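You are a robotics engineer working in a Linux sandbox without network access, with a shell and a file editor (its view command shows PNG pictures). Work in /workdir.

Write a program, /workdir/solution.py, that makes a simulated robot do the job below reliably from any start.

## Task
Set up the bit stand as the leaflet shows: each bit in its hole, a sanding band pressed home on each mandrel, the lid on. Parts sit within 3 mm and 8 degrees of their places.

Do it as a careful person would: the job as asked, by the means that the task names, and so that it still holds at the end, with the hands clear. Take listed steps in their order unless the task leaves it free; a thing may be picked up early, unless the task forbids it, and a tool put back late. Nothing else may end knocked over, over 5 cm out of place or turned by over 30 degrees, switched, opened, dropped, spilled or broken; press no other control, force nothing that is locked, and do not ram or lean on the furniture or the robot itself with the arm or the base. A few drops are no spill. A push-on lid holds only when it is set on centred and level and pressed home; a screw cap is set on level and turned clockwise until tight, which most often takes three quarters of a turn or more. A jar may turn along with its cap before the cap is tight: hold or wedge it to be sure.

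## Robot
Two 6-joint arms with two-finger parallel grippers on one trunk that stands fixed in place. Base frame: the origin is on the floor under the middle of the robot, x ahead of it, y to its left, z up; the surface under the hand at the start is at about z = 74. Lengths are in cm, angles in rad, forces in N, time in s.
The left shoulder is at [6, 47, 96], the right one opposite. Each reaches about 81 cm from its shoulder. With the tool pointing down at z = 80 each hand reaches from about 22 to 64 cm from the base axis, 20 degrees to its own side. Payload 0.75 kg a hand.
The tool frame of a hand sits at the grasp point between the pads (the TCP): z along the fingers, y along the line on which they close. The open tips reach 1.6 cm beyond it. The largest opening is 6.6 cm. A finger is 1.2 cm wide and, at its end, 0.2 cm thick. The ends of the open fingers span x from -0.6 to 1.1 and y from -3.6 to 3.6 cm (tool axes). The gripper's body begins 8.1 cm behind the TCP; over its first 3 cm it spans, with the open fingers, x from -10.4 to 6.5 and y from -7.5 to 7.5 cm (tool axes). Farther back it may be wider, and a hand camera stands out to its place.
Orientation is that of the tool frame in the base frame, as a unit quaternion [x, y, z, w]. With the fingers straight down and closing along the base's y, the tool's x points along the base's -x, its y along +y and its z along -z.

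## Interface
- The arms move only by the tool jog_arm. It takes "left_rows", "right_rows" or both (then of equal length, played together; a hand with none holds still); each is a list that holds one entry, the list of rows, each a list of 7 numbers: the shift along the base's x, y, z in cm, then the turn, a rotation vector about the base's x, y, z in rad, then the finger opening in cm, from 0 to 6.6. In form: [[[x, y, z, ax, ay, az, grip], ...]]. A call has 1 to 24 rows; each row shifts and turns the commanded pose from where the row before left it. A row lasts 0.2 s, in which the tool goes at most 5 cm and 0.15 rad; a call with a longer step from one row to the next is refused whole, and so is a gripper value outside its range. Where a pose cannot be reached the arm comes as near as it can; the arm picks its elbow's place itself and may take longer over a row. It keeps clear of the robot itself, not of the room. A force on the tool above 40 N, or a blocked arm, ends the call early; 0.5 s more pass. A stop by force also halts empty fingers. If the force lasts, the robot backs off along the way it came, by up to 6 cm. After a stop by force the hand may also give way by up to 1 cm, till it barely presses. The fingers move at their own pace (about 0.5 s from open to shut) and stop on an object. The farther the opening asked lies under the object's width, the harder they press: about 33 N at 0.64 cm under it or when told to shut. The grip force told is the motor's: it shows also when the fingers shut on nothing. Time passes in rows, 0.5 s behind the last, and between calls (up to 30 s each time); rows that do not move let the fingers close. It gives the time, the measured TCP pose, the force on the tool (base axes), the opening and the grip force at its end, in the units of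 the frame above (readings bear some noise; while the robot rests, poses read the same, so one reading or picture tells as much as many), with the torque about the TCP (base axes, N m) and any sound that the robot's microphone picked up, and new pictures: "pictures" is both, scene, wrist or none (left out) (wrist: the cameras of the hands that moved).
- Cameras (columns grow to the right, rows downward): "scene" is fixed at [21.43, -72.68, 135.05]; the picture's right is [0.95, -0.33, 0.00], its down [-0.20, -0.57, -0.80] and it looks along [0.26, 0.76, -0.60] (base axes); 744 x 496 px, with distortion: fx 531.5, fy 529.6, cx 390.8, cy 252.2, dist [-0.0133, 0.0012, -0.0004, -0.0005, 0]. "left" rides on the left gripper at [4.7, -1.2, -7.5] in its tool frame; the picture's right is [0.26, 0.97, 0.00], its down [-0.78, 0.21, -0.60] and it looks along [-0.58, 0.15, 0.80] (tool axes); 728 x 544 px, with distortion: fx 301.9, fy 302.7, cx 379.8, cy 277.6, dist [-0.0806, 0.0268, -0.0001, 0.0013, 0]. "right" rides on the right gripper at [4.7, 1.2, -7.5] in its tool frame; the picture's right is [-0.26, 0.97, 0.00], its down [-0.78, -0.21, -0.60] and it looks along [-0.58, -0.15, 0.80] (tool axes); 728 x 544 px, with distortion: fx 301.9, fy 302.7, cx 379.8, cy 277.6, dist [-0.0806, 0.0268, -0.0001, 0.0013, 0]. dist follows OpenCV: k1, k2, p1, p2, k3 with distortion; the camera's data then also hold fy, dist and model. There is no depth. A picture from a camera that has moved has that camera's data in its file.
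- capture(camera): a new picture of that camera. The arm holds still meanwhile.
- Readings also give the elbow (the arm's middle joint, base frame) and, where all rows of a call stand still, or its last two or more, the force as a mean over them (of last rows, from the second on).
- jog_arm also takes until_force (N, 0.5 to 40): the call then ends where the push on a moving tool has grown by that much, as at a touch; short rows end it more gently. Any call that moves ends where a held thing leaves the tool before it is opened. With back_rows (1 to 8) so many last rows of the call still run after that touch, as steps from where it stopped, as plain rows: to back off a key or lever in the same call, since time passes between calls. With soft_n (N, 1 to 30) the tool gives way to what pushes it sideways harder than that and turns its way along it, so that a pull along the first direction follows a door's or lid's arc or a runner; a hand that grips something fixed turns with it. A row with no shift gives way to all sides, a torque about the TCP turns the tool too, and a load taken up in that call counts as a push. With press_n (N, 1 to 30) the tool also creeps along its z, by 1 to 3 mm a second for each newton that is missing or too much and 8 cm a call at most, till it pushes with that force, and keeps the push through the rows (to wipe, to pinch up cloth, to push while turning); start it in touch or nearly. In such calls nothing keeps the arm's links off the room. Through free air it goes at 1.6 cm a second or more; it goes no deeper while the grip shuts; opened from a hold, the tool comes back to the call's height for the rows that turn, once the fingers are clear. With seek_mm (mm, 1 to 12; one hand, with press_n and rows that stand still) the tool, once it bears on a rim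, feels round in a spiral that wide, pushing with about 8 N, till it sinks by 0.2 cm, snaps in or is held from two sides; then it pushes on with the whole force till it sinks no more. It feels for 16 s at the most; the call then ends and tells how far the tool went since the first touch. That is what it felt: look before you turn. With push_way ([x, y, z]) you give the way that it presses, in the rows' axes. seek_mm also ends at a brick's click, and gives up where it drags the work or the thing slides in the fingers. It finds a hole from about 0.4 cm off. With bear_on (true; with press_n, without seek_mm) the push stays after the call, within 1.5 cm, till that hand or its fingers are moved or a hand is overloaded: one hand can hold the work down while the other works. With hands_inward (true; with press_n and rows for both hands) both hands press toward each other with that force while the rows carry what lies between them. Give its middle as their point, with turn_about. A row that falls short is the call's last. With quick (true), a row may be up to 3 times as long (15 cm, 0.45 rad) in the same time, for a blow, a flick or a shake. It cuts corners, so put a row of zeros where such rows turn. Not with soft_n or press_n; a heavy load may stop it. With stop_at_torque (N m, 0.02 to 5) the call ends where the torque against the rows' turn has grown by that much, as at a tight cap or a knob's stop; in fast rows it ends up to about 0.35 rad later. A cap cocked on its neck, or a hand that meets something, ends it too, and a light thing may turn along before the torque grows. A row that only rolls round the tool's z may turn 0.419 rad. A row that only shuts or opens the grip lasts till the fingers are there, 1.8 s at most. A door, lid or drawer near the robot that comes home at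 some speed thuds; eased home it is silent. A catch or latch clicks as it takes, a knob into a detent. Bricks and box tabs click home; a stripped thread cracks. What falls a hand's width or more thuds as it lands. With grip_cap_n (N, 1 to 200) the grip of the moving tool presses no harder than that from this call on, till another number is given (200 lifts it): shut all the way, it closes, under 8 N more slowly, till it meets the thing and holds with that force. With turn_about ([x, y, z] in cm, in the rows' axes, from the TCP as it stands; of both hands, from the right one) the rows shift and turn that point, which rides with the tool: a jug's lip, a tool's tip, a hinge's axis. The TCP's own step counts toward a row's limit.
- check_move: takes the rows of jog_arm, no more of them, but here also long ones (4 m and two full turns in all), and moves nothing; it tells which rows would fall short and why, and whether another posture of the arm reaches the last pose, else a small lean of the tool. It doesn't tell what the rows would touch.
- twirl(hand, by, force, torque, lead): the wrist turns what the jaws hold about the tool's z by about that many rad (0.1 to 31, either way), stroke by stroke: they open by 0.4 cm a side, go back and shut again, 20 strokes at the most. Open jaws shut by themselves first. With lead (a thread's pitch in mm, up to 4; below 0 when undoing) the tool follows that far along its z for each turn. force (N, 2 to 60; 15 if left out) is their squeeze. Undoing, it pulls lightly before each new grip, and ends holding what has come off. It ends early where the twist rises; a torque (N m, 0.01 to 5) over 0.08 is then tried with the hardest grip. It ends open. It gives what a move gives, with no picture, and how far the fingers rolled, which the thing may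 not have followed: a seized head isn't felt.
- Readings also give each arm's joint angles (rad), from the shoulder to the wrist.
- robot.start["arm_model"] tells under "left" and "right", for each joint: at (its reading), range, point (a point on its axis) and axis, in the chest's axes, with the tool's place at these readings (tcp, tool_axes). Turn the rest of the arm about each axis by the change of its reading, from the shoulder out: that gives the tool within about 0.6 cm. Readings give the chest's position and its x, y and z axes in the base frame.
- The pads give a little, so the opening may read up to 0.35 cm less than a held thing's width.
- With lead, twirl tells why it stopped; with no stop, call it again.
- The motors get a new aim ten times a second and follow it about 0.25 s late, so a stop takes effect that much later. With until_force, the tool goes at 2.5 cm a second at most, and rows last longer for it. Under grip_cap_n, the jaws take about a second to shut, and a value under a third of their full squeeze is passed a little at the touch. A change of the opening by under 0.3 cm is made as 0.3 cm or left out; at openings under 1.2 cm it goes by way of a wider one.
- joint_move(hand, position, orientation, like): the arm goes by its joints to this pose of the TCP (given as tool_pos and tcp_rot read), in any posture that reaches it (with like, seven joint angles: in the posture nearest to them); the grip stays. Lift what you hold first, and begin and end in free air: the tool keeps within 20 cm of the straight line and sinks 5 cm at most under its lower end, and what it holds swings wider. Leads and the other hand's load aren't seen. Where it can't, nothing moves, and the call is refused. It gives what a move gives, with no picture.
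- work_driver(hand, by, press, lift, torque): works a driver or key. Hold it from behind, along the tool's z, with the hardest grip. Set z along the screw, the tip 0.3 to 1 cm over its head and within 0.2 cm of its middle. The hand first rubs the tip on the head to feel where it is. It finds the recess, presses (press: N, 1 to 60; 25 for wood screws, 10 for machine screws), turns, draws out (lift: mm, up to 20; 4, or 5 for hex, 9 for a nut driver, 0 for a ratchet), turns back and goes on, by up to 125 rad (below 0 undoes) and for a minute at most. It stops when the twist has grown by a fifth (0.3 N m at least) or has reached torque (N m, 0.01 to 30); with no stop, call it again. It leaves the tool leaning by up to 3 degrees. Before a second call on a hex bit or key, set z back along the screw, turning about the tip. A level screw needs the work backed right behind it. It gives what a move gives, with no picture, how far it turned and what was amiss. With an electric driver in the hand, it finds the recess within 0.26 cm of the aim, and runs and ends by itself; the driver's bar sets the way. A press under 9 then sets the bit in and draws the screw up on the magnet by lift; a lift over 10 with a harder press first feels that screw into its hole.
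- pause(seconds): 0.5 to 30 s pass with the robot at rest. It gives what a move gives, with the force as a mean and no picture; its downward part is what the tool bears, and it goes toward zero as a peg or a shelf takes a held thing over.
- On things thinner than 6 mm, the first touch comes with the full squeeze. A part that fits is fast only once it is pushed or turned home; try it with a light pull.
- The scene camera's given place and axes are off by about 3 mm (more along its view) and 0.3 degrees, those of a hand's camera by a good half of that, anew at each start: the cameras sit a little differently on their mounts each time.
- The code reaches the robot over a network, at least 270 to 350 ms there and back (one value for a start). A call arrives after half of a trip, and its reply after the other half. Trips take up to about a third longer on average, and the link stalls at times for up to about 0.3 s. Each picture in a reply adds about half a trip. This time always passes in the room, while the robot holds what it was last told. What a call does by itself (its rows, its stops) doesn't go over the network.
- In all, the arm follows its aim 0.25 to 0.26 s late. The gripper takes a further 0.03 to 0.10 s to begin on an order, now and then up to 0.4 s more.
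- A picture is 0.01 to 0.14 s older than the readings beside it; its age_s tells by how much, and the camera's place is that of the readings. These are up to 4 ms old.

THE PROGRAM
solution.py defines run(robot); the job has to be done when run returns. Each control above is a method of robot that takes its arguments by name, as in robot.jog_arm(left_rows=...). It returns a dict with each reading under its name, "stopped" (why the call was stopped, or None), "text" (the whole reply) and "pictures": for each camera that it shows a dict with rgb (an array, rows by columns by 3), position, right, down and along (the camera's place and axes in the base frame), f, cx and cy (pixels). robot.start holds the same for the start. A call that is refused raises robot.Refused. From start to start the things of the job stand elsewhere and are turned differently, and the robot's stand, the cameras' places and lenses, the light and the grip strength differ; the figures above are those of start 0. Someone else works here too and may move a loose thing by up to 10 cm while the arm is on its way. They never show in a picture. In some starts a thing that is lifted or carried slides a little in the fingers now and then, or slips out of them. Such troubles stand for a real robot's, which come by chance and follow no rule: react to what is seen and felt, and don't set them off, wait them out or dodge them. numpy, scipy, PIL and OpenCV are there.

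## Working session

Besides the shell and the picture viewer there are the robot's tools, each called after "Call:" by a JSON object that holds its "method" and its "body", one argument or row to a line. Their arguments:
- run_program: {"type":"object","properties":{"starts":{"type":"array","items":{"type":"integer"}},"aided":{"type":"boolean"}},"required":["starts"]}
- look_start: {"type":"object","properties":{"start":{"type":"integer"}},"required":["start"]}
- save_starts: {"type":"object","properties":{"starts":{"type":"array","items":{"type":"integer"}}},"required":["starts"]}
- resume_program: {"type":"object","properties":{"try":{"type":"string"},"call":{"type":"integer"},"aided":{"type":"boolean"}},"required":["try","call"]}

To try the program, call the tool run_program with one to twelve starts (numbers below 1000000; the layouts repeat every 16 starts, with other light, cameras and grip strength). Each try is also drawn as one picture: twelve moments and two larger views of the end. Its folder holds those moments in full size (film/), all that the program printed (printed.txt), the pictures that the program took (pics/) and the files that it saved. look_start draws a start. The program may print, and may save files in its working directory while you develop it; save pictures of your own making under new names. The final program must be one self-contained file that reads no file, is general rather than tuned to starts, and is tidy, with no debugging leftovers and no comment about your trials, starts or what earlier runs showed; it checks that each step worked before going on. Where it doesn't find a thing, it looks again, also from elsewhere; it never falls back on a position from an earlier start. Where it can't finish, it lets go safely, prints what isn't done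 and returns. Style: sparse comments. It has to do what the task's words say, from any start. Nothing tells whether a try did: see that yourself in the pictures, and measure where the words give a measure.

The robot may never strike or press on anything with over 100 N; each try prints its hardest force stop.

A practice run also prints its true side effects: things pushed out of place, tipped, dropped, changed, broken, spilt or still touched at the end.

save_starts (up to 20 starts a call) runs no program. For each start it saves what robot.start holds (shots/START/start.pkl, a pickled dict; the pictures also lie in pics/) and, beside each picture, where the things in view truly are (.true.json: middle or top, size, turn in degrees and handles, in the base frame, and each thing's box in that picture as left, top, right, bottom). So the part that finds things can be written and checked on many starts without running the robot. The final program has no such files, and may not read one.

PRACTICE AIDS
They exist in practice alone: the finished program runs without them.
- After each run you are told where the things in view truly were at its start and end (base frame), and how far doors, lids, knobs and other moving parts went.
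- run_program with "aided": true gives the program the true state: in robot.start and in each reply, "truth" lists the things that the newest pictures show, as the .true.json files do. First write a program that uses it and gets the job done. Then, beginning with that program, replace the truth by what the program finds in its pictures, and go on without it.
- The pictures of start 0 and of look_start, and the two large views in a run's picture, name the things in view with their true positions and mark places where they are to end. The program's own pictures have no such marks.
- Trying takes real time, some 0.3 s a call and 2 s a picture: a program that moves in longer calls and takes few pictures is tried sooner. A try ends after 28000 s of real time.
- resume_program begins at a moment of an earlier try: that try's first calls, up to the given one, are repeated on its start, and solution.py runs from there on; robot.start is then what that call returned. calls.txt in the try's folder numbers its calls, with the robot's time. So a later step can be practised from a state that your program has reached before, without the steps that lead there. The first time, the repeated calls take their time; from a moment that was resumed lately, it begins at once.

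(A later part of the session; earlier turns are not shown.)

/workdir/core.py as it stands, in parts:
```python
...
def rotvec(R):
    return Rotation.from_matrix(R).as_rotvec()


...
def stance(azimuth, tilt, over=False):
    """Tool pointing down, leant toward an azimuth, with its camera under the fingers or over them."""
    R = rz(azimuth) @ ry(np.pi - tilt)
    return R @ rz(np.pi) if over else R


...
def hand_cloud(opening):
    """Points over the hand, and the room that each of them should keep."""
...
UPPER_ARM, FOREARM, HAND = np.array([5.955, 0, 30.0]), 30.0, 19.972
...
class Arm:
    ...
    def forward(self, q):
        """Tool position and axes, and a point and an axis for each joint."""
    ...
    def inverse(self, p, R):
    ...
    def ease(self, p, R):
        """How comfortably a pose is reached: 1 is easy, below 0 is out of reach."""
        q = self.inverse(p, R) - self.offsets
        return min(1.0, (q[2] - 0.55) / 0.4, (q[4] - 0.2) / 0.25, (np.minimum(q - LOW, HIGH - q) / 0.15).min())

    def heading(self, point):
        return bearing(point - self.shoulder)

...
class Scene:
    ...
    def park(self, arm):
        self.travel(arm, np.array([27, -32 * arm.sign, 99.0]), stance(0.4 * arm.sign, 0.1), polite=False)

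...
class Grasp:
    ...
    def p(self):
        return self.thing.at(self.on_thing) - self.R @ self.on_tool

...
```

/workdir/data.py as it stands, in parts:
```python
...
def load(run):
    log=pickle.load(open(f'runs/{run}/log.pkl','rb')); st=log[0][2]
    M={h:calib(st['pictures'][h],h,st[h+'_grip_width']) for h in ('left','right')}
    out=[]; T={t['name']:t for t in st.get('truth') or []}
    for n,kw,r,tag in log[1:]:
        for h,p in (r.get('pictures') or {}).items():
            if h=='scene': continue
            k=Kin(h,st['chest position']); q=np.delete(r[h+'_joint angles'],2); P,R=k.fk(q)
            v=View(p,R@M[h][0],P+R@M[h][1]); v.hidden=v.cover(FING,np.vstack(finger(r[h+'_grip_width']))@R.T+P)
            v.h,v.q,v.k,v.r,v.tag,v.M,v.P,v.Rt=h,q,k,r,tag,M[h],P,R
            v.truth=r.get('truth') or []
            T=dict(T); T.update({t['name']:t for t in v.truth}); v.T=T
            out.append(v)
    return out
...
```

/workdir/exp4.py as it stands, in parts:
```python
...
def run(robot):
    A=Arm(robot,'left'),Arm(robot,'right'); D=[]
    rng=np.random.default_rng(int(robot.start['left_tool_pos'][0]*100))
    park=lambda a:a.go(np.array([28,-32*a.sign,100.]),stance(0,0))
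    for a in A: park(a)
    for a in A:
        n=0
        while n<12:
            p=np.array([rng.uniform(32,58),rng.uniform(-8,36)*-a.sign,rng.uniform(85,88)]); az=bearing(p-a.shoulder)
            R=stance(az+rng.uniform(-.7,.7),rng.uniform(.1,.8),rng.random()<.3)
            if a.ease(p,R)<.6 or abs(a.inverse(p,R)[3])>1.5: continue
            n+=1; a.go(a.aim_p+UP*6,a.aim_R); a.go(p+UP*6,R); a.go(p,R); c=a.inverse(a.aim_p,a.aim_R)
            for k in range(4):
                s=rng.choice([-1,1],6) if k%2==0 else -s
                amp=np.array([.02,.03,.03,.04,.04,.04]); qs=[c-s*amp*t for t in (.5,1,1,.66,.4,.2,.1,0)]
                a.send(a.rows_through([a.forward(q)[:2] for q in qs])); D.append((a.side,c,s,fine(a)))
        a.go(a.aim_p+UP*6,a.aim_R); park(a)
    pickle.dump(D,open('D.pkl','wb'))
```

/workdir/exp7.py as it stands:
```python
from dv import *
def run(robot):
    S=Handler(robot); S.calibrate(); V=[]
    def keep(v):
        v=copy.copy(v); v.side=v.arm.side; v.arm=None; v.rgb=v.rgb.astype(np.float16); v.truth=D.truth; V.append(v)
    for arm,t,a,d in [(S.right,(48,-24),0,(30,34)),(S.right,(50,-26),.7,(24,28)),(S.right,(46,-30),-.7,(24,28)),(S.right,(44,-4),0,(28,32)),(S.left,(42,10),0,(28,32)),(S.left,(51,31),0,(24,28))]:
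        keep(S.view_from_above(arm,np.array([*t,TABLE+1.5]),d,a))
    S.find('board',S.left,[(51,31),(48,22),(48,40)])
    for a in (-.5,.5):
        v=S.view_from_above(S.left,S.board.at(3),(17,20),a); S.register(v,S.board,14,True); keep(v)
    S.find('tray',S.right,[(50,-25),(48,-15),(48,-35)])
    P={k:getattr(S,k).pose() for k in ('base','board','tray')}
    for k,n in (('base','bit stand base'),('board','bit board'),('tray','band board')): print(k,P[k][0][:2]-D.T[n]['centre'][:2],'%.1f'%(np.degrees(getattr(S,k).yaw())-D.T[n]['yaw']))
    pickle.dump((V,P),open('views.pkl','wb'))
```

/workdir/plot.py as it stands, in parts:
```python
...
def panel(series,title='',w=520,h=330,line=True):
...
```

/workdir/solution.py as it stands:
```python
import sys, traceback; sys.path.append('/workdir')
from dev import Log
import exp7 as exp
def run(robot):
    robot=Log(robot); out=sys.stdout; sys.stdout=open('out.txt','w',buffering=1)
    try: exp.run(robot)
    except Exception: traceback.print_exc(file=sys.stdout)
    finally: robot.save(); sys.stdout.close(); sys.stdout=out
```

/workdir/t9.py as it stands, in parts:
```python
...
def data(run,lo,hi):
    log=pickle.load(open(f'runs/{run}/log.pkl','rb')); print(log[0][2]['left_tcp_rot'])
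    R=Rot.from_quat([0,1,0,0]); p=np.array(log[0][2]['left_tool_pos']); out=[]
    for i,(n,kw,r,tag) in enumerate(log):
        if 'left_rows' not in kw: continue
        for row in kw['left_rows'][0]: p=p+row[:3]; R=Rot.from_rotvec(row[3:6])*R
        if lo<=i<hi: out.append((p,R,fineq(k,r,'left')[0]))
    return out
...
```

Call:
{"method": "run_program", "body": {
  "starts": [0,1,2,3,4,5,6,7],
  "aided": true
}}

```text
start 0: the program ran to its end; ended at 272 s after 78 calls; force stops 0; side effects: none; picture: runs/022_start0/film.png
truly, at the start (base frame, cm): bit stand base middle [51.6, 4.8, 75.3], turned 120.0 degrees; ceramic flame bit middle [51.1, 24.9, 77.1], turned -92.0 degrees; carbide barrel bit middle [47.3, 32.2, 77.0], turned -92.0 degrees; silicone polisher bit middle [46.9, 21.5, 77.2], turned -92.0 degrees; nylon brush bit middle [51.1, 28.5, 77.1], turned -92.0 degrees; band mandrel middle [47.2, 28.6, 77.0], turned -92.0 degrees; band mandrel middle [47.1, 25.0, 77.0], turned -92.0 degrees; band mandrel middle [51.3, 32.1, 77.0], turned -92.0 degrees; band mandrel middle [50.9, 21.3, 77.0], turned -92.0 degrees; bit stand lid middle [49.9, -31.1, 77.7], turned -84.0 degrees; brown sanding band middle [47.4, -9.2, 74.4], turned -19.0 degrees; yellow sanding band middle [56.0, -18.5, 74.4], turned 22.0 degrees; pink sanding band middle [39.5, -38.1, 75.2], turned 148.0 degrees; blue sanding band middle [63.1, -10.9, 74.4], turned -5.0 degrees; bit board middle [49.1, 26.8, 75.2], turned -92.0 degrees; band board middle [46.9, -31.4, 74.6], turned -84.0 degrees
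truly, at the end (base frame, cm): bit stand base middle [51.6, 4.8, 75.3], turned 120.0 degrees; ceramic flame bit middle [51.1, 24.9, 77.1], turned -92.0 degrees; silicone polisher bit middle [46.9, 21.5, 77.2], turned -92.0 degrees; nylon brush bit middle [51.1, 28.5, 77.1], turned -92.0 degrees; band mandrel middle [47.2, 28.6, 77.0], turned -92.0 degrees; band mandrel middle [47.1, 25.0, 77.0], turned -92.0 degrees; band mandrel middle [51.3, 32.1, 77.0], turned -92.0 degrees; band mandrel middle [50.9, 21.3, 77.0], turned -92.0 degrees; bit stand lid middle [49.9, -31.1, 77.7], turned -84.0 degrees; brown sanding band middle [47.4, -9.2, 74.4], turned -19.0 degrees; yellow sanding band middle [56.0, -18.5, 74.4], turned 22.0 degrees; pink sanding band middle [39.5, -38.1, 75.2], turned 148.0 degrees; blue sanding band middle [63.1, -10.9, 74.4], turned -5.0 degrees; bit board middle [49.1, 26.8, 75.2], turned -92.0 degrees; band board middle [46.9, -31.4, 74.6], turned -84.0 degrees; bit stand leaflet middle [76.1, -3.7, 87.3], turned -89.0 degrees

start 1: the program ran to its end; ended at 85 s after 22 calls; force stops 0; side effects: none; picture: runs/022_start1/film.png
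truly, at the start (base frame, cm): bit stand base middle [45.7, 3.4, 75.3], turned 119.0 degrees; ceramic flame bit middle [52.6, 30.5, 77.1], turned -84.0 degrees; carbide barrel bit middle [47.8, 37.2, 77.0], turned -84.0 degrees; silicone polisher bit middle [48.9, 26.5, 77.2], turned -84.0 degrees; nylon brush bit middle [52.1, 34.1, 77.1], turned -84.0 degrees; band mandrel middle [48.2, 33.6, 77.0], turned -84.0 degrees; band mandrel middle [48.6, 30.1, 77.0], turned -84.0 degrees; band mandrel middle [51.8, 37.6, 77.0], turned -84.0 degrees; band mandrel middle [53.0, 26.9, 77.0], turned -84.0 degrees; bit stand lid middle [53.6, -24.8, 77.7], turned 75.0 degrees; brown sanding band middle [57.4, -7.3, 74.4], turned 48.0 degrees; yellow sanding band middle [45.9, -9.4, 74.4], turned 26.0 degrees; pink sanding band middle [33.9, -7.6, 74.4], turned -2.0 degrees; blue sanding band middle [30.9, -34.2, 74.4], turned -70.0 degrees; band board middle [51.0, -21.8, 74.6], turned -90.0 degrees; bit board middle [50.4, 32.1, 75.2], turned -84.0 degrees
truly, at the end (base frame, cm): bit stand base middle [45.7, 3.4, 75.3], turned 119.0 degrees; ceramic flame bit middle [52.6, 30.5, 77.1], turned -84.0 degrees; carbide barrel bit middle [47.8, 37.2, 77.0], turned -84.0 degrees; silicone polisher bit middle [48.9, 26.5, 77.2], turned -84.0 degrees; nylon brush bit middle [52.1, 34.1, 77.1], turned -84.0 degrees; band mandrel middle [48.2, 33.6, 77.0], turned -84.0 degrees; band mandrel middle [48.6, 30.1, 77.0], turned -84.0 degrees; band mandrel middle [51.8, 37.6, 77.0], turned -84.0 degrees; band mandrel middle [53.0, 26.9, 77.0], turned -84.0 degrees; bit stand lid middle [53.6, -24.8, 77.7], turned 75.0 degrees; brown sanding band middle [57.4, -7.3, 74.4], turned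 48.0 degrees; yellow sanding band middle [45.9, -9.4, 74.4], turned 26.0 degrees; pink sanding band middle [33.9, -7.6, 74.4], turned -2.0 degrees; blue sanding band middle [30.9, -34.2, 74.4], turned -70.0 degrees; band board middle [51.0, -21.8, 74.6], turned -90.0 degrees; bit board middle [50.4, 32.1, 75.2], turned -84.0 degrees

start 2: the program ran to its end; ended at 296 s after 83 calls; force stops 0; side effects: none; picture: runs/022_start2/film.png
truly, at the start (base frame, cm): bit stand base middle [53.4, 8.6, 75.3], turned -123.0 degrees; ceramic flame bit middle [56.7, 31.0, 77.1], turned -91.0 degrees; carbide barrel bit middle [52.8, 38.3, 77.0], turned -91.0 degrees; silicone polisher bit middle [52.6, 27.5, 77.2], turned -91.0 degrees; nylon brush bit middle [56.7, 34.6, 77.1], turned -91.0 degrees; band mandrel middle [52.8, 34.7, 77.0], turned -91.0 degrees; band mandrel middle [52.7, 31.1, 77.0], turned -91.0 degrees; band mandrel middle [56.8, 38.2, 77.0], turned -91.0 degrees; band mandrel middle [56.6, 27.4, 77.0], turned -91.0 degrees; bit stand lid middle [60.1, -15.4, 77.7], turned 64.0 degrees; brown sanding band middle [39.1, -13.8, 74.4], turned -52.0 degrees; yellow sanding band middle [48.4, -38.5, 74.4], turned -68.0 degrees; pink sanding band middle [48.7, -18.6, 75.2], turned 170.0 degrees; blue sanding band middle [36.2, -7.1, 74.4], turned 115.0 degrees; band board middle [56.0, -21.8, 74.6], turned -90.0 degrees; bit board middle [54.7, 32.8, 75.2], turned -91.0 degrees
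truly, at the end (base frame, cm): bit stand base middle [53.4, 8.6, 75.3], turned -123.0 degrees; ceramic flame bit middle [56.7, 31.0, 77.1], turned -91.0 degrees; carbide barrel bit middle [52.8, 38.3, 77.0], turned -91.0 degrees; silicone polisher bit middle [52.6, 27.5, 77.2], turned -91.0 degrees; nylon brush bit middle [56.7, 34.6, 77.1], turned -91.0 degrees; band mandrel middle [52.8, 34.7, 77.0], turned -91.0 degrees; band mandrel middle [52.7, 31.1, 77.0], turned -91.0 degrees; band mandrel middle [56.8, 38.2, 77.0], turned -91.0 degrees; band mandrel middle [56.6, 27.4, 77.0], turned -91.0 degrees; bit stand lid middle [60.1, -15.4, 77.7], turned 64.0 degrees; brown sanding band middle [39.1, -13.8, 74.4], turned -52.0 degrees; yellow sanding band middle [48.4, -38.5, 74.4], turned -68.0 degrees; pink sanding band middle [48.7, -18.6, 75.2], turned 170.0 degrees; blue sanding band middle [36.2, -7.1, 74.4], turned 115.0 degrees; bit board middle [54.7, 32.8, 75.2], turned -91.0 degrees; band board middle [56.0, -21.8, 74.6], turned -90.0 degrees

start 3: the program ran to its end; ended at 277 s after 79 calls; force stops 0; side effects: none; picture: runs/022_start3/film.png
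truly, at the start (base frame, cm): bit stand base middle [50.9, 5.3, 75.3], turned -91.0 degrees; ceramic flame bit middle [52.2, 24.4, 77.1], turned -106.0 degrees; carbide barrel bit middle [50.4, 32.4, 77.0], turned -106.0 degrees; silicone polisher bit middle [47.4, 22.0, 77.2], turned -106.0 degrees; nylon brush bit middle [53.2, 27.9, 77.1], turned -106.0 degrees; band mandrel middle [49.4, 28.9, 77.0], turned -106.0 degrees; band mandrel middle [48.4, 25.4, 77.0], turned -106.0 degrees; band mandrel middle [54.2, 31.3, 77.0], turned -106.0 degrees; band mandrel middle [51.3, 20.9, 77.0], turned -106.0 degrees; bit stand lid middle [53.9, -20.9, 77.7], turned 61.0 degrees; brown sanding band middle [55.2, -40.5, 74.4], turned 70.0 degrees; yellow sanding band middle [41.3, 0.1, 74.4], turned -133.0 degrees; pink sanding band middle [44.5, -7.6, 74.4], turned -68.0 degrees; blue sanding band middle [50.3, -36.0, 74.4], turned 80.0 degrees; band board middle [50.1, -25.3, 74.6], turned -95.0 degrees; bit board middle [50.8, 26.6, 75.2], turned -106.0 degrees
truly, at the end (base frame, cm): bit stand base middle [50.9, 5.3, 75.3], turned -91.0 degrees; ceramic flame bit middle [52.2, 24.4, 77.1], turned -106.0 degrees; silicone polisher bit middle [47.4, 22.0, 77.2], turned -106.0 degrees; nylon brush bit middle [53.2, 27.9, 77.1], turned -106.0 degrees; band mandrel middle [49.4, 28.9, 77.0], turned -106.0 degrees; band mandrel middle [48.4, 25.4, 77.0], turned -106.0 degrees; band mandrel middle [54.2, 31.3, 77.0], turned -106.0 degrees; band mandrel middle [51.3, 20.9, 77.0], turned -106.0 degrees; bit stand lid middle [53.9, -20.9, 77.7], turned 61.0 degrees; brown sanding band middle [55.2, -40.5, 74.4], turned 70.0 degrees; yellow sanding band middle [41.3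, 0.1, 74.4], turned -133.0 degrees; pink sanding band middle [44.5, -7.6, 74.4], turned -68.0 degrees; blue sanding band middle [50.3, -36.0, 74.4], turned 80.0 degrees; bit board middle [50.8, 26.6, 75.2], turned -106.0 degrees; band board middle [50.1, -25.3, 74.6], turned -95.0 degrees; bit stand leaflet middle [74.5, 0.1, 87.3], turned -89.0 degrees

start 4: the program ran to its end; ended at 261 s after 76 calls; force stops 0; side effects: none; picture: runs/022_start4/film.png
truly, at the start (base frame, cm): bit stand base middle [51.6, 6.6, 75.3], turned -157.0 degrees; ceramic flame bit middle [53.8, 29.4, 77.1], turned -104.0 degrees; carbide barrel bit middle [51.6, 37.3, 77.0], turned -104.0 degrees; silicone polisher bit middle [49.0, 26.9, 77.2], turned -104.0 degrees; nylon brush bit middle [54.6, 32.9, 77.1], turned -104.0 degrees; band mandrel middle [50.8, 33.8, 77.0], turned -104.0 degrees; band mandrel middle [49.9, 30.3, 77.0], turned -104.0 degrees; band mandrel middle [55.5, 36.3, 77.0], turned -104.0 degrees; band mandrel middle [52.9, 25.9, 77.0], turned -104.0 degrees; bit stand lid middle [52.2, -27.1, 77.7], turned -91.0 degrees; brown sanding band middle [51.0, -6.4, 74.4], turned 117.0 degrees; yellow sanding band middle [47.1, -12.9, 74.4], turned -86.0 degrees; pink sanding band middle [32.2, -5.5, 74.4], turned -166.0 degrees; blue sanding band middle [36.6, -5.9, 74.4], turned -120.0 degrees; bit board middle [52.3, 31.6, 75.2], turned -104.0 degrees; bit stand leaflet middle [76.8, 9.4, 87.3], turned -93.0 degrees
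truly, at the end (base frame, cm): bit stand base middle [51.6, 6.6, 75.3], turned -157.0 degrees; ceramic flame bit middle [53.8, 29.4, 77.1], turned -104.0 degrees; carbide barrel bit middle [51.6, 37.3, 77.0], turned -104.0 degrees; silicone polisher bit middle [49.0, 26.9, 77.2], turned -104.0 degrees; nylon brush bit middle [54.6, 32.9, 77.1], turned -104.0 degrees; band mandrel middle [50.8, 33.8, 77.0], turned -104.0 degrees; band mandrel middle [49.9, 30.3, 77.0], turned -104.0 degrees; band mandrel middle [55.5, 36.3, 77.0], turned -104.0 degrees; band mandrel middle [52.9, 25.9, 77.0], turned -104.0 degrees; bit stand lid middle [52.2, -27.1, 77.7], turned -91.0 degrees; brown sanding band middle [51.0, -6.4, 74.4], turned 117.0 degrees; yellow sanding band middle [47.1, -12.9, 74.4], turned -86.0 degrees; pink sanding band middle [32.2, -5.5, 74.4], turned -166.0 degrees; blue sanding band middle [36.6, -5.9, 74.4], turned -120.0 degrees; bit board middle [52.3, 31.6, 75.2], turned -104.0 degrees; band board middle [49.2, -27.1, 74.6], turned -91.0 degrees

start 5: the program ran to its end; ended at 271 s after 76 calls; force stops 0; side effects: none; picture: runs/022_start5/film.png
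truly, at the start (base frame, cm): bit stand base middle [48.2, 2.4, 75.3], turned -34.0 degrees; ceramic flame bit middle [52.9, 24.8, 77.1], turned -81.0 degrees; carbide barrel bit middle [47.7, 31.3, 77.0], turned -81.0 degrees; silicone polisher bit middle [49.5, 20.7, 77.2], turned -81.0 degrees; nylon brush bit middle [52.2, 28.4, 77.1], turned -81.0 degrees; band mandrel middle [48.3, 27.7, 77.0], turned -81.0 degrees; band mandrel middle [48.9, 24.2, 77.0], turned -81.0 degrees; band mandrel middle [51.7, 31.9, 77.0], turned -81.0 degrees; band mandrel middle [53.5, 21.3, 77.0], turned -81.0 degrees; bit stand lid middle [52.7, -32.0, 77.7], turned -97.0 degrees; brown sanding band middle [35.3, -10.2, 74.4], turned 22.0 degrees; yellow sanding band middle [52.7, -19.7, 75.2], turned 103.0 degrees; pink sanding band middle [42.8, -21.1, 75.2], turned -142.0 degrees; blue sanding band middle [48.8, -11.1, 74.4], turned 46.0 degrees; bit board middle [50.6, 26.3, 75.2], turned -81.0 degrees; band board middle [48.8, -27.6, 74.6], turned -85.0 degrees
truly, at the end (base frame, cm): bit stand base middle [48.2, 2.4, 75.3], turned -34.0 degrees; ceramic flame bit middle [52.9, 24.8, 77.1], turned -81.0 degrees; carbide barrel bit middle [47.7, 31.3, 77.0], turned -81.0 degrees; silicone polisher bit middle [49.5, 20.7, 77.2], turned -81.0 degrees; nylon brush bit middle [52.2, 28.4, 77.1], turned -81.0 degrees; band mandrel middle [48.3, 27.7, 77.0], turned -81.0 degrees; band mandrel middle [48.9, 24.2, 77.0], turned -81.0 degrees; band mandrel middle [51.7, 31.9, 77.0], turned -81.0 degrees; band mandrel middle [53.5, 21.3, 77.0], turned -81.0 degrees; bit stand lid middle [52.7, -32.0, 77.7], turned -97.0 degrees; brown sanding band middle [35.3, -10.2, 74.4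], turned 22.0 degrees; yellow sanding band middle [52.7, -19.7, 75.2], turned 103.0 degrees; pink sanding band middle [42.8, -21.1, 75.2], turned -142.0 degrees; blue sanding band middle [48.8, -11.1, 74.4], turned 46.0 degrees; bit board middle [50.6, 26.3, 75.2], turned -81.0 degrees; band board middle [48.8, -27.6, 74.6], turned -85.0 degrees

start 6: the program ran to its end; ended at 281 s after 79 calls; force stops 0; side effects: none; picture: runs/022_start6/film.png
truly, at the start (base frame, cm): bit stand base middle [48.1, 2.4, 75.3], turned 8.0 degrees; ceramic flame bit middle [51.7, 25.7, 77.1], turned -81.0 degrees; carbide barrel bit middle [46.6, 32.2, 77.0], turned -81.0 degrees; silicone polisher bit middle [48.2, 21.5, 77.2], turned -81.0 degrees; nylon brush bit middle [51.0, 29.3, 77.1], turned -81.0 degrees; band mandrel middle [47.1, 28.6, 77.0], turned -81.0 degrees; band mandrel middle [47.7, 25.0, 77.0], turned -81.0 degrees; band mandrel middle [50.5, 32.8, 77.0], turned -81.0 degrees; band mandrel middle [52.2, 22.1, 77.0], turned -81.0 degrees; bit stand lid middle [53.3, -26.4, 77.7], turned -88.0 degrees; brown sanding band middle [43.1, -39.6, 74.4], turned 111.0 degrees; yellow sanding band middle [46.9, -17.7, 75.2], turned -7.0 degrees; pink sanding band middle [43.2, -16.0, 74.6], turned -2.0 degrees; blue sanding band middle [51.4, -11.8, 74.4], turned 26.0 degrees; band board middle [50.3, -26.5, 74.6], turned -88.0 degrees; bit board middle [49.4, 27.1, 75.2], turned -81.0 degrees
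truly, at the end (base frame, cm): bit stand base middle [48.1, 2.4, 75.3], turned 8.0 degrees; ceramic flame bit middle [51.7, 25.7, 77.1], turned -81.0 degrees; silicone polisher bit middle [48.2, 21.5, 77.2], turned -81.0 degrees; nylon brush bit middle [51.0, 29.3, 77.1], turned -81.0 degrees; band mandrel middle [47.1, 28.6, 77.0], turned -81.0 degrees; band mandrel middle [47.7, 25.0, 77.0], turned -81.0 degrees; band mandrel middle [50.5, 32.8, 77.0], turned -81.0 degrees; band mandrel middle [52.2, 22.1, 77.0], turned -81.0 degrees; bit stand lid middle [53.3, -26.4, 77.7], turned -88.0 degrees; brown sanding band middle [43.1, -39.6, 74.4], turned 111.0 degrees; yellow sanding band middle [46.9, -17.7, 75.2], turned -7.0 degrees; pink sanding band middle [43.2, -16.0, 74.6], turned -2.0 degrees; blue sanding band middle [51.4, -11.8, 74.4], turned 26.0 degrees; bit board middle [49.4, 27.1, 75.2], turned -81.0 degrees; band board middle [50.3, -26.5, 74.6], turned -88.0 degrees; bit stand leaflet middle [76.9, 1.0, 87.3], turned -103.0 degrees

start 7: the program ran to its end; ended at 94 s after 26 calls; force stops 0; side effects: none; picture: runs/022_start7/film.png
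truly, at the start (base frame, cm): bit stand base middle [46.6, 13.7, 75.3], turned 139.0 degrees; ceramic flame bit middle [51.3, 33.9, 77.1], turned -97.0 degrees; carbide barrel bit middle [48.1, 41.5, 77.0], turned -97.0 degrees; silicone polisher bit middle [46.8, 30.9, 77.2], turned -97.0 degrees; nylon brush bit middle [51.7, 37.6, 77.1], turned -97.0 degrees; band mandrel middle [47.7, 38.0, 77.0], turned -97.0 degrees; band mandrel middle [47.3, 34.4, 77.0], turned -97.0 degrees; band mandrel middle [52.1, 41.1, 77.0], turned -97.0 degrees; band mandrel middle [50.9, 30.4, 77.0], turned -97.0 degrees; bit stand lid middle [53.4, -22.2, 77.7], turned -62.0 degrees; brown sanding band middle [58.0, 7.2, 74.4], turned -76.0 degrees; yellow sanding band middle [50.2, -1.1, 74.4], turned -91.0 degrees; pink sanding band middle [50.4, 1.8, 74.4], turned 8.0 degrees; blue sanding band middle [54.5, 0.8, 74.4], turned -159.0 degrees; bit board middle [49.5, 35.9, 75.2], turned -97.0 degrees; band board middle [48.7, -17.1, 74.6], turned -92.0 degrees
truly, at the end (base frame, cm): bit stand base middle [46.6, 13.7, 75.3], turned 139.0 degrees; ceramic flame bit middle [51.3, 33.9, 77.1], turned -97.0 degrees; carbide barrel bit middle [48.1, 41.5, 77.0], turned -97.0 degrees; silicone polisher bit middle [46.8, 30.9, 77.2], turned -97.0 degrees; nylon brush bit middle [51.7, 37.6, 77.1], turned -97.0 degrees; band mandrel middle [47.7, 38.0, 77.0], turned -97.0 degrees; band mandrel middle [47.3, 34.4, 77.0], turned -97.0 degrees; band mandrel middle [52.1, 41.1, 77.0], turned -97.0 degrees; band mandrel middle [50.9, 30.4, 77.0], turned -97.0 degrees; bit stand lid middle [53.4, -22.2, 77.7], turned -62.0 degrees; brown sanding band middle [58.0, 7.2, 74.4], turned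 -76.0 degrees; yellow sanding band middle [50.2, -1.1, 74.4], turned -91.0 degrees; pink sanding band middle [50.4, 1.8, 74.4], turned 8.0 degrees; blue sanding band middle [54.5, 0.8, 74.4], turned -159.0 degrees; band board middle [48.7, -17.1, 74.6], turned -92.0 degrees; bit board middle [49.5, 35.9, 75.2], turned -97.0 degrees
```

```bash
cd /workdir; for s in 0 1 2 3 4 5 6 7; do echo == $s; tail -n 7 runs/022_start$s/out.txt | cut -c1-150; done
```

```text
== 0
base [-0.15  0.16] 0.6
board [-0.07  0.12] 180.1
tray [ 1.56 -0.77] -90.2
== 1
           ~~~~~~~~~~~^^^^^^^^^^^^^^^^^^
  File "/workdir/core.py", line 846, in travel
    self.travel(arm, p, R, None)
    ~~~~~~~~~~~^^^^^^^^^^^^^^^^^
  File "/workdir/core.py", line 845, in travel
    raise Trouble(f'the {arm.side} arm does not get there')
core.Trouble: the left arm does not get there
== 2
base [0.07 0.58] 0.3
board [-0.2   0.44] 180.9
tray [0.35 0.54] 180.3
== 3
base [-0.04 -0.06] -0.3
board [0.17 0.  ] 179.9
tray [-0.    0.05] 179.6
== 4
base [-0.4  -0.11] -0.0
board [-0.26 -0.12] 180.3
tray [0.85 1.27] 270.0
== 5
base [0.13 0.2 ] -0.3
board [-0.05  0.27] 180.7
tray [0.23 0.3 ] 180.6
== 6
base [-0.19  0.26] -0.1
board [-0.14  0.22] 180.0
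tray [-0.01  0.2 ] 179.7
== 7
           ~~~~~~~~~~~^^^^^^^^^^^
  File "/workdir/core.py", line 846, in travel
    self.travel(arm, p, R, None)
    ~~~~~~~~~~~^^^^^^^^^^^^^^^^^
  File "/workdir/core.py", line 845, in travel
    raise Trouble(f'the {arm.side} arm does not get there')
core.Trouble: the left arm does not get there
```

```bash
cd /workdir && cat > t21.py <<'E'
from core import *
import pickle,sys
np.set_printoptions(precision=2,suppress=True,linewidth=200)
for run in sys.argv[1:]:
    log=pickle.load(open(f'runs/{run}/log.pkl','rb'))
    for n,kw,r,tag in log[-5:]:
        h='left' if 'left_rows' in kw else 'right'
        print(n,h,len(kw[h+'_rows'][0]),r[h+'_tool_pos'],r[h+'_joint angles'],r['stopped']); print('   ',r['text'][:330].replace('\n',' | '))
E
python t21.py 022_start1 022_start7; head -12 runs/022_start1/out.txt
```

```text
jog_arm right 24 [34.55, -20.36, 96.34] [0.771, -0.007, 0.0, 1.934, -0.051, 0.955, -0.829] None
    time_s: 67.6 | left_tool_pos: [27.98, 32.31, 98.57] | left_tcp_rot: [0.224, 0.972, 0.024, 0.061] | left_contact_force: [-1.0, -0.4, 0.2] | left_ft_torque: [-0.01, 0.02, -0.03] | left_grip_width: 6.6 | left_grasp_force: 0.0 | left_joint angles: [0.661, -0.339, 0.0, 2.176, -0.103, 1.216, 0.239] | left_elbow: [2.59, 49.69, 126.3] | right_tool_pos: [
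jog_arm right 16 [27.4, -31.05, 99.49] [0.628, -0.351, 0.0, 2.152, 0.017, 1.23, 0.206] None
    time_s: 71.7 | left_tool_pos: [27.98, 32.31, 98.57] | left_tcp_rot: [0.224, 0.972, 0.024, 0.061] | left_contact_force: [-0.7, 0.1, 0.7] | left_ft_torque: [0.03, -0.01, -0.02] | left_grip_width: 6.6 | left_grasp_force: 0.0 | left_joint angles: [0.661, -0.339, 0.0, 2.176, -0.103, 1.216, 0.239] | left_elbow: [2.59, 49.69, 126.3] | right_tool_pos: [2
jog_arm left 24 [41.21, 22.21, 96.46] [0.97, 0.08, 0.0, 2.204, -1.511, 0.853, -0.084] None
    time_s: 77.3 | left_tool_pos: [41.21, 22.21, 96.46] | left_tcp_rot: [0.755, 0.402, 0.467, 0.223] | left_contact_force: [-0.4, 0.1, 2.4] | left_ft_torque: [0.03, -0.03, 0.19] | left_grip_width: 6.6 | left_grasp_force: 0.0 | left_joint angles: [0.97, 0.08, 0.0, 2.204, -1.511, 0.853, -0.084] | left_elbow: [10.71, 40.09, 125.38] | right_tool_pos: [27
jog_arm left 22 [27.37, 4.34, 86.87] [1.208, 0.307, 0.0, 2.241, -2.546, 0.442, -0.4] None
    time_s: 82.2 | left_tool_pos: [27.37, 4.34, 86.87] | left_tcp_rot: [0.788, -0.395, 0.425, 0.206] | left_contact_force: [1.1, -1.4, 2.1] | left_ft_torque: [0.12, 0.12, -0.03] | left_grip_width: 6.6 | left_grasp_force: 0.1 | left_joint angles: [1.208, 0.307, 0.0, 2.241, -2.546, 0.442, -0.4] | left_elbow: [11.21, 33.18, 122.79] | left hand out of re
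jog_arm left 8 [27.35, 4.36, 86.82] [1.208, 0.307, 0.0, 2.241, -2.548, 0.442, -0.4] None
    time_s: 84.6 | left_tool_pos: [27.35, 4.36, 86.82] | left_tcp_rot: [0.787, -0.396, 0.426, 0.206] | left_contact_force: [0.3, -0.8, 2.2] | left_ft_torque: [0.08, 0.15, -0.02] | left_grip_width: 6.6 | left_grasp_force: 0.0 | left_joint angles: [1.208, 0.307, 0.0, 2.241, -2.548, 0.442, -0.4] | left_elbow: [11.31, 33.2, 122.79] | left hand out of rea
jog_arm right 14 [36.08, 4.3, 86.23] [0.916, 0.602, 0.0, 1.724, 1.927, 0.403, -2.185] None
    time_s: 81.4 | left_tool_pos: [27.81, 33.1, 98.5] | left_tcp_rot: [0.214, 0.975, 0.026, 0.049] | left_contact_force: [0.0, 0.5, 0.5] | left_ft_torque: [-0.01, 0.04, 0.02] | left_grip_width: 6.59 | left_grasp_force: 0.0 | left_joint angles: [0.634, -0.342, 0.0, 2.18, -0.093, 1.239, 0.229] | left_elbow: [2.39, 49.61, 126.29] | right_tool_pos: [36.0
jog_arm right 1 [36.07, 4.29, 86.19] [0.916, 0.602, 0.0, 1.724, 1.929, 0.403, -2.187] None
    time_s: 82.4 | left_tool_pos: [27.82, 33.1, 98.5] | left_tcp_rot: [0.214, 0.975, 0.026, 0.049] | left_contact_force: [0.0, 0.8, -0.8] | left_mean force: [-0.04, 0.0, 0.01] | left_ft_torque: [-0.02, 0.0, -0.02] | left_grip_width: 6.59 | left_grasp_force: 0.0 | left_joint angles: [0.634, -0.342, 0.0, 2.18, -0.093, 1.239, 0.229] | left_elbow: [2.39,
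jog_arm left 24 [40.02, 27.97, 95.18] [0.935, 0.033, 0.0, 2.346, -1.539, 0.935, -0.075] None
    time_s: 88.4 | left_tool_pos: [40.02, 27.97, 95.18] | left_tcp_rot: [0.749, 0.404, 0.5, 0.162] | left_contact_force: [1.6, -1.6, 2.0] | left_ft_torque: [0.04, -0.05, 0.17] | left_grip_width: 6.59 | left_grasp_force: 0.0 | left_joint angles: [0.935, 0.033, 0.0, 2.346, -1.539, 0.935, -0.075] | left_elbow: [10.1, 41.39, 125.79] | right_tool_pos: [36
jog_arm left 19 [30.14, 12.92, 87.73] [1.136, 0.194, 0.0, 2.468, -2.454, 0.641, -0.319] None
    time_s: 92.3 | left_tool_pos: [30.14, 12.92, 87.73] | left_tcp_rot: [0.819, -0.28, 0.469, 0.175] | left_contact_force: [0.4, -1.1, 1.3] | left_ft_torque: [-0.08, -0.12, 0.09] | left_grip_width: 6.59 | left_grasp_force: 0.1 | left_joint angles: [1.136, 0.194, 0.0, 2.468, -2.454, 0.641, -0.319] | left_elbow: [10.9, 36.41, 124.31] | left hand out of
jog_arm left 8 [30.03, 12.88, 87.65] [1.14, 0.195, 0.0, 2.468, -2.452, 0.639, -0.328] None
    time_s: 93.8 | left_tool_pos: [30.03, 12.88, 87.65] | left_tcp_rot: [0.818, -0.284, 0.469, 0.172] | left_contact_force: [0.0, 0.1, 1.7] | left_ft_torque: [-0.1, -0.13, 0.0] | left_grip_width: 6.59 | left_grasp_force: 0.0 | left_joint angles: [1.14, 0.195, 0.0, 2.468, -2.452, 0.639, -0.328] | left_elbow: [10.9, 36.41, 124.31] | left hand out of re
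Traceback (most recent call last):
  File "solution.py", line 6, in run
    try: exp.run(robot)
         ~~~~~~~^^^^^^^
  File "/workdir/exp7.py", line 3, in run
    S=Handler(robot); S.calibrate(); V=[]
                      ~~~~~~~~~~~^^
  File "/workdir/core.py", line 945, in calibrate
    self.vantage(arm, self.base.at(2), novelty, (19, 24) if len(used) > 2 else (25,), (False, True))
    ~~~~~~~~~~~~^^^^^^^^^^^^^^^^^^^^^^^^^^^^^^^^^^^^^^^^^^^^^^^^^^^^^^^^^^^^^^^^^^^^^^^^^^^^^^^^^^^^
  File "/workdir/core.py", line 901, in vantage
    return self.travel(arm, p, R)
```

```bash
cd /workdir && python - <<'E'
import pickle
for run in ('022_start1','022_start7'):
    log=pickle.load(open(f'runs/{run}/log.pkl','rb'))
    for n,kw,r,tag in log[-2:]:
        print([l for l in r['text'].split('\n') if 'reach' in l or 'short' in l])
    print(r.keys())
E
```

```text
["left hand out of reach, approached as far as the arm can: row 20 (row 20: the arm would meet the robot's body; short by 1.0 cm and 0.0 rad)"]
["left hand out of reach, approached as far as the arm can: row 7 (row 7: the arm would meet the robot's body; short by 1.2 cm and 0.0 rad)"]
dict_keys(['stopped', 'text', 'time_s', 'left_tool_pos', 'left_tcp_rot', 'left_contact_force', 'left_ft_torque', 'left_grip_width', 'left_grasp_force', 'left_joint angles', 'left_elbow', 'left hand out of reach, approached as far as the arm can', 'right_tool_pos', 'right_tcp_rot', 'right_contact_force', 'right_ft_torque', 'right_grip_width', 'right_grasp_force', 'right_joint angles', 'right_elbow', "left joints allow a turn about the tool's z of", 'chest position', 'chest axes', 'truth', 'pictures'])
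["left hand out of reach, approached as far as the arm can: row 15 (row 15: the arm would meet the robot's body; short by 0.7 cm and 0.035 rad)"]
["left hand out of reach, approached as far as the arm can: row 3 (row 3: the arm would meet the robot's body; short by 0.3 cm and 0.035 rad)"]
dict_keys(['stopped', 'text', 'time_s', 'left_tool_pos', 'left_tcp_rot', 'left_contact_force', 'left_ft_torque', 'left_grip_width', 'left_grasp_force', 'left_joint angles', 'left_elbow', 'left hand out of reach, approached as far as the arm can', 'right_tool_pos', 'right_tcp_rot', 'right_contact_force', 'right_ft_torque', 'right_grip_width', 'right_grasp_force', 'right_joint angles', 'right_elbow', "left joints allow a turn about the tool's z of", 'chest position', 'chest axes', 'truth', 'pictures'])
```

```bash
cd /workdir && cat > exp8.py <<'E'
from core import *
import pickle
def run(robot):
    S=Scene(robot); S.park(S.right); L=S.left; rng=np.random.default_rng(0); out=[]
    while len(out)<260:
        w=rng.uniform([8,-5,82],[28,48,115]); R=stance(L.heading(w)+rng.uniform(-1,1),rng.uniform(0,1.15),rng.random()<.5); p=w+HAND*R[:,2]
        if p[2]<75 or p[2]>100 or p[0]<22 or L.ease(p,R)<0.1: continue
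        q0,q1=L.inverse(L.aim_p,L.aim_R),L.inverse(p,R)
        rows=[];p0,R0=L.aim_p,L.aim_R
        qm=L.inverse(np.array([42,25,95]),R) 
        for q in [q0+(qm-q0)*k/8 for k in range(1,9)]+[qm+(q1-qm)*k/8 for k in range(1,9)]:
            a,A=L.forward(q)[:2]; rows.append([*map(float,a-p0),*map(float,rotvec(A@R0.T)),3.]); p0,R0=a,A
        try: r=robot.check_move(left_rows=[rows])
        except robot.Refused as e: continue
        out.append((w,p,R,q1,r['text']))
    pickle.dump(out,open('chk.pkl','wb'))
E
sed -i 's/import exp7 as exp/import exp8 as exp/' solution.py
```

```text
(no output)
```

Call:
{"method": "run_program", "body": {
  "starts": [1],
  "aided": true
}}

```text
start 1: the program ran to its end; ended at 102 s after 261 calls; force stops 0; side effects: none; picture: runs/023_start1/film.png
truly, at the start (base frame, cm): bit stand base middle [45.7, 3.4, 75.3], turned 119.0 degrees; ceramic flame bit middle [52.6, 30.5, 77.1], turned -84.0 degrees; carbide barrel bit middle [47.8, 37.2, 77.0], turned -84.0 degrees; silicone polisher bit middle [48.9, 26.5, 77.2], turned -84.0 degrees; nylon brush bit middle [52.1, 34.1, 77.1], turned -84.0 degrees; band mandrel middle [48.2, 33.6, 77.0], turned -84.0 degrees; band mandrel middle [48.6, 30.1, 77.0], turned -84.0 degrees; band mandrel middle [51.8, 37.6, 77.0], turned -84.0 degrees; band mandrel middle [53.0, 26.9, 77.0], turned -84.0 degrees; bit stand lid middle [53.6, -24.8, 77.7], turned 75.0 degrees; brown sanding band middle [57.4, -7.3, 74.4], turned 48.0 degrees; yellow sanding band middle [45.9, -9.4, 74.4], turned 26.0 degrees; pink sanding band middle [33.9, -7.6, 74.4], turned -2.0 degrees; blue sanding band middle [30.9, -34.2, 74.4], turned -70.0 degrees; band board middle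 [51.0, -21.8, 74.6], turned -90.0 degrees; bit board middle [50.4, 32.1, 75.2], turned -84.0 degrees
truly, at the end (base frame, cm): bit stand base middle [45.7, 3.4, 75.3], turned 119.0 degrees; ceramic flame bit middle [52.6, 30.5, 77.1], turned -84.0 degrees; carbide barrel bit middle [47.8, 37.2, 77.0], turned -84.0 degrees; silicone polisher bit middle [48.9, 26.5, 77.2], turned -84.0 degrees; nylon brush bit middle [52.1, 34.1, 77.1], turned -84.0 degrees; band mandrel middle [48.2, 33.6, 77.0], turned -84.0 degrees; band mandrel middle [48.6, 30.1, 77.0], turned -84.0 degrees; band mandrel middle [51.8, 37.6, 77.0], turned -84.0 degrees; band mandrel middle [53.0, 26.9, 77.0], turned -84.0 degrees; bit stand lid middle [53.6, -24.8, 77.7], turned 75.0 degrees; brown sanding band middle [57.4, -7.3, 74.4], turned 48.0 degrees; yellow sanding band middle [45.9, -9.4, 74.4], turned 26.0 degrees; pink sanding band middle [33.9, -7.6, 74.4], turned -2.0 degrees; blue sanding band middle [30.9, -34.2, 74.4], turned -70.0 degrees; bit board middle [50.4, 32.1, 75.2], turned -84.0 degrees; band board middle [51.0, -21.8, 74.6], turned -90.0 degrees
```

```bash
cd /workdir && cat runs/023_start1/out.txt; cat > t22.py <<'E'
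from core import *
import pickle,re,plot
np.set_printoptions(precision=1,suppress=True,linewidth=200)
o=pickle.load(open('runs/023_start1/chk.pkl','rb'))
from collections import Counter
print(Counter(re.sub(r'[\d.]+','#',x[4])[:110] for x in o).most_common(8))
bad=[x for x in o if "body" in x[4] and 'row 16' in x[4]]; good=[x for x in o if 'short' not in x[4] or 'row 16' not in x[4]]
W=lambda l:np.array([x[0] for x in l])
a=plot.panel([(W(good)[:,1],W(good)[:,0]),([],[]),(W(bad)[:,1],W(bad)[:,0])],'x vs y',line=False)
b=plot.panel([(W(good)[:,2],W(good)[:,0]),([],[]),(W(bad)[:,2],W(bad)[:,0])],'x vs z',line=False)
cv2.imwrite('v/a.png',np.hstack([a,b])); print(len(bad),len(good))
E
python t22.py
```

```text
[('every row is in reach', 232), ("left hand would fall short: row # (row #: the arm would meet the robot's body; short by # cm and # rad; no cle", 18), ("left hand would fall short: row #, # (row #: the arm would meet the robot's body; short by # cm and # rad; no ", 5), ('left hand would fall short: row # (row #: joint # at its end (# is at the shoulder); short by # cm and # rad; ', 1), ("left hand would fall short: row #, #, #, #, # (row #: the arm would meet the robot's body; short by # cm and #", 1), ("left hand would fall short: row #, #, #, # (row #: the arm would meet the robot's body; short by # cm and # ra", 1), ("left hand would fall short: row #, #, #, #, #, # (row #: the arm would meet the robot's body; short by # cm an", 1), ("left hand would fall short: row #, #, # (row #: the arm would meet the robot's body; short by # cm and # rad; ", 1)]
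18 242
```

```bash
cd /workdir && cat > t22.py <<'E'
from core import *
import pickle,re,plot
np.set_printoptions(precision=1,suppress=True,linewidth=200)
o=pickle.load(open('runs/023_start1/chk.pkl','rb'))
bad=[x for x in o if "body" in x[4]]; good=[x for x in o if 'short' not in x[4]]
W=lambda l:np.array([x[0] for x in l])
a=plot.panel([(W(good)[:,1],W(good)[:,0]),([],[]),(W(bad)[:,1],W(bad)[:,0])],'x vs y',line=False)
b=plot.panel([(W(good)[:,2],W(good)[:,0]),([],[]),(W(bad)[:,2],W(bad)[:,0])],'x vs z',line=False)
cv2.imwrite('v/a.png',np.hstack([a,b])); print(len(bad),len(good))
for x in sorted(bad,key=lambda x:-x[0][0])[:6]: print(x[0],x[1],x[3],x[4][:140])
print([x[4] for x in o if 'joint' in x[4]],[x[3] for x in o if 'joint' in x[4]])
E
python t22.py
```

```text
27 232
[27.  14.7 90.8] [22.5  2.4 75.7] [1.  0.6 1.9 1.5 0.6 0.9] left hand would fall short: row 16 (row 16: the arm would meet the robot's body; short by 1.2 cm and 0.017 rad; no clear posture reaches the
[25.2 43.8 98. ] [26.  43.5 78. ] [0.2 0.1 2.7 0.  0.4 2.9] left hand would fall short: row 16 (row 16: the arm would meet the robot's body; short by 0.8 cm and 0.157 rad; no clear posture reaches the
[24.7 35.5 90. ] [25.6 21.8 75.5] [0.6 0.5 2.6 2.1 0.7 0.1] left hand would fall short: row 16 (row 16: the arm would meet the robot's body; short by 0.5 cm and 0.017 rad; no clear posture reaches the
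[24.3 24.5 87.2] [25.9  6.6 78.4] [0.9 0.6 2.3 2.5 0.9 0.1] left hand would fall short: row 16 (row 16: the arm would meet the robot's body; short by 0.4 cm and 0.0 rad; no clear posture reaches the l
[23.8  3.  95.2] [24.6 -0.6 75.6] [1.2 0.7 1.5 0.  0.7 3. ] left hand would fall short: row 16 (row 16: the arm would meet the robot's body; short by 0.8 cm and 0.0 rad; no clear posture reaches the l
[23.5  2.9 92.8] [22.7 -7.8 76. ] [ 1.2  0.8  1.5  0.7  0.4 -1. ] left hand would fall short: row 16 (row 16: the arm would meet the robot's body; short by 2.9 cm and 0.0 rad; no clear posture reaches the l
['left hand would fall short: row 8 (row 8: joint 6 at its end (1 is at the shoulder); short by 0.3 cm and 0.052 rad; another posture of the arm reaches the last pose)'] [array([ 1. ,  0.1,  1.9, -0.1,  0.9, -2.6])]
```

View /workdir/v/a.png

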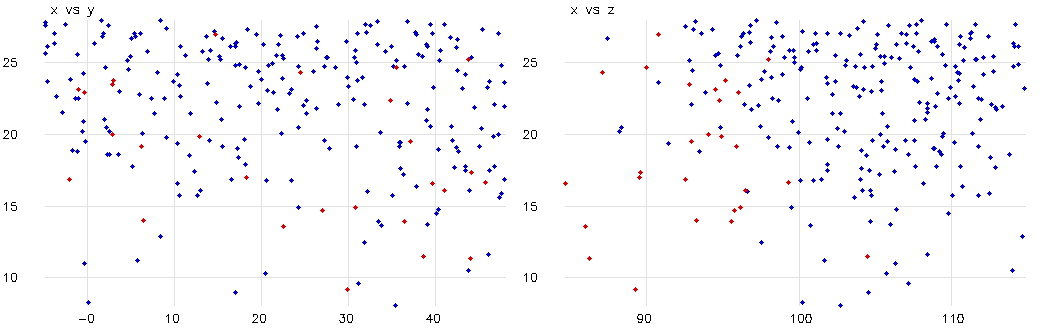

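```bash
cd /workdir && cat > t22.py <<'E'
from core import *
import pickle,re,plot
np.set_printoptions(precision=1,suppress=True,linewidth=200)
o=pickle.load(open('runs/023_start1/chk.pkl','rb'))
C=[hand_cloud(3.0)[0]@x[2].T+x[1] for x in o]; bad=np.array(["body" in x[4] for x in o])
res=[]
for X in np.arange(15,32,.5):
    for Z in np.arange(74,95,.5):
        d=np.array([np.minimum(X-c[:,0],Z-c[:,2]).max() for c in C])
        res.append((((d<0)&bad).sum(),((d>0)&~bad).sum(),X,Z))
print(sorted(res,key=lambda r:r[0]+r[1])[:5]); print(sorted(res)[:5])
X,Z=sorted(res,key=lambda r:r[0]+r[1])[0][2:]
for x,c,b in zip(o,C,bad):
    d=np.minimum(X-c[:,0],Z-c[:,2]).max()
    if b and d<0: print(round(d,1),x[0],x[1],x[3])
E
python t22.py
```

```text
[(np.int64(4), np.int64(1), np.float64(17.5), np.float64(83.0)), (np.int64(4), np.int64(1), np.float64(17.5), np.float64(83.5)), (np.int64(3), np.int64(2), np.float64(17.5), np.float64(84.0)), (np.int64(2), np.int64(3), np.float64(17.5), np.float64(84.5)), (np.int64(4), np.int64(1), np.float64(18.0), np.float64(83.0))]
[(np.int64(0), np.int64(22), np.float64(17.5), np.float64(89.0)), (np.int64(0), np.int64(27), np.float64(18.0), np.float64(89.0)), (np.int64(0), np.int64(30), np.float64(17.5), np.float64(89.5)), (np.int64(0), np.int64(33), np.float64(17.5), np.float64(90.0)), (np.int64(0), np.int64(34), np.float64(18.5), np.float64(89.0))]
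-5.7 [ 11.5  38.7 104.5] [24.6 37.2 89.5] [ 1.  -0.6  2.9 -1.   0.6 -1.5]
-0.8 [22.4 34.8 94.8] [23.1 20.5 80.8] [ 0.6  0.2  2.6  2.   0.7 -2.8]
-2.7 [25.2 43.8 98. ] [26.  43.5 78. ] [0.2 0.1 2.7 0.  0.4 2.9]
-0.4 [16.6 45.8 99.3] [22.2 37.3 82.1] [ 0.1 -0.3  3.   1.4  0.4 -2.2]
```

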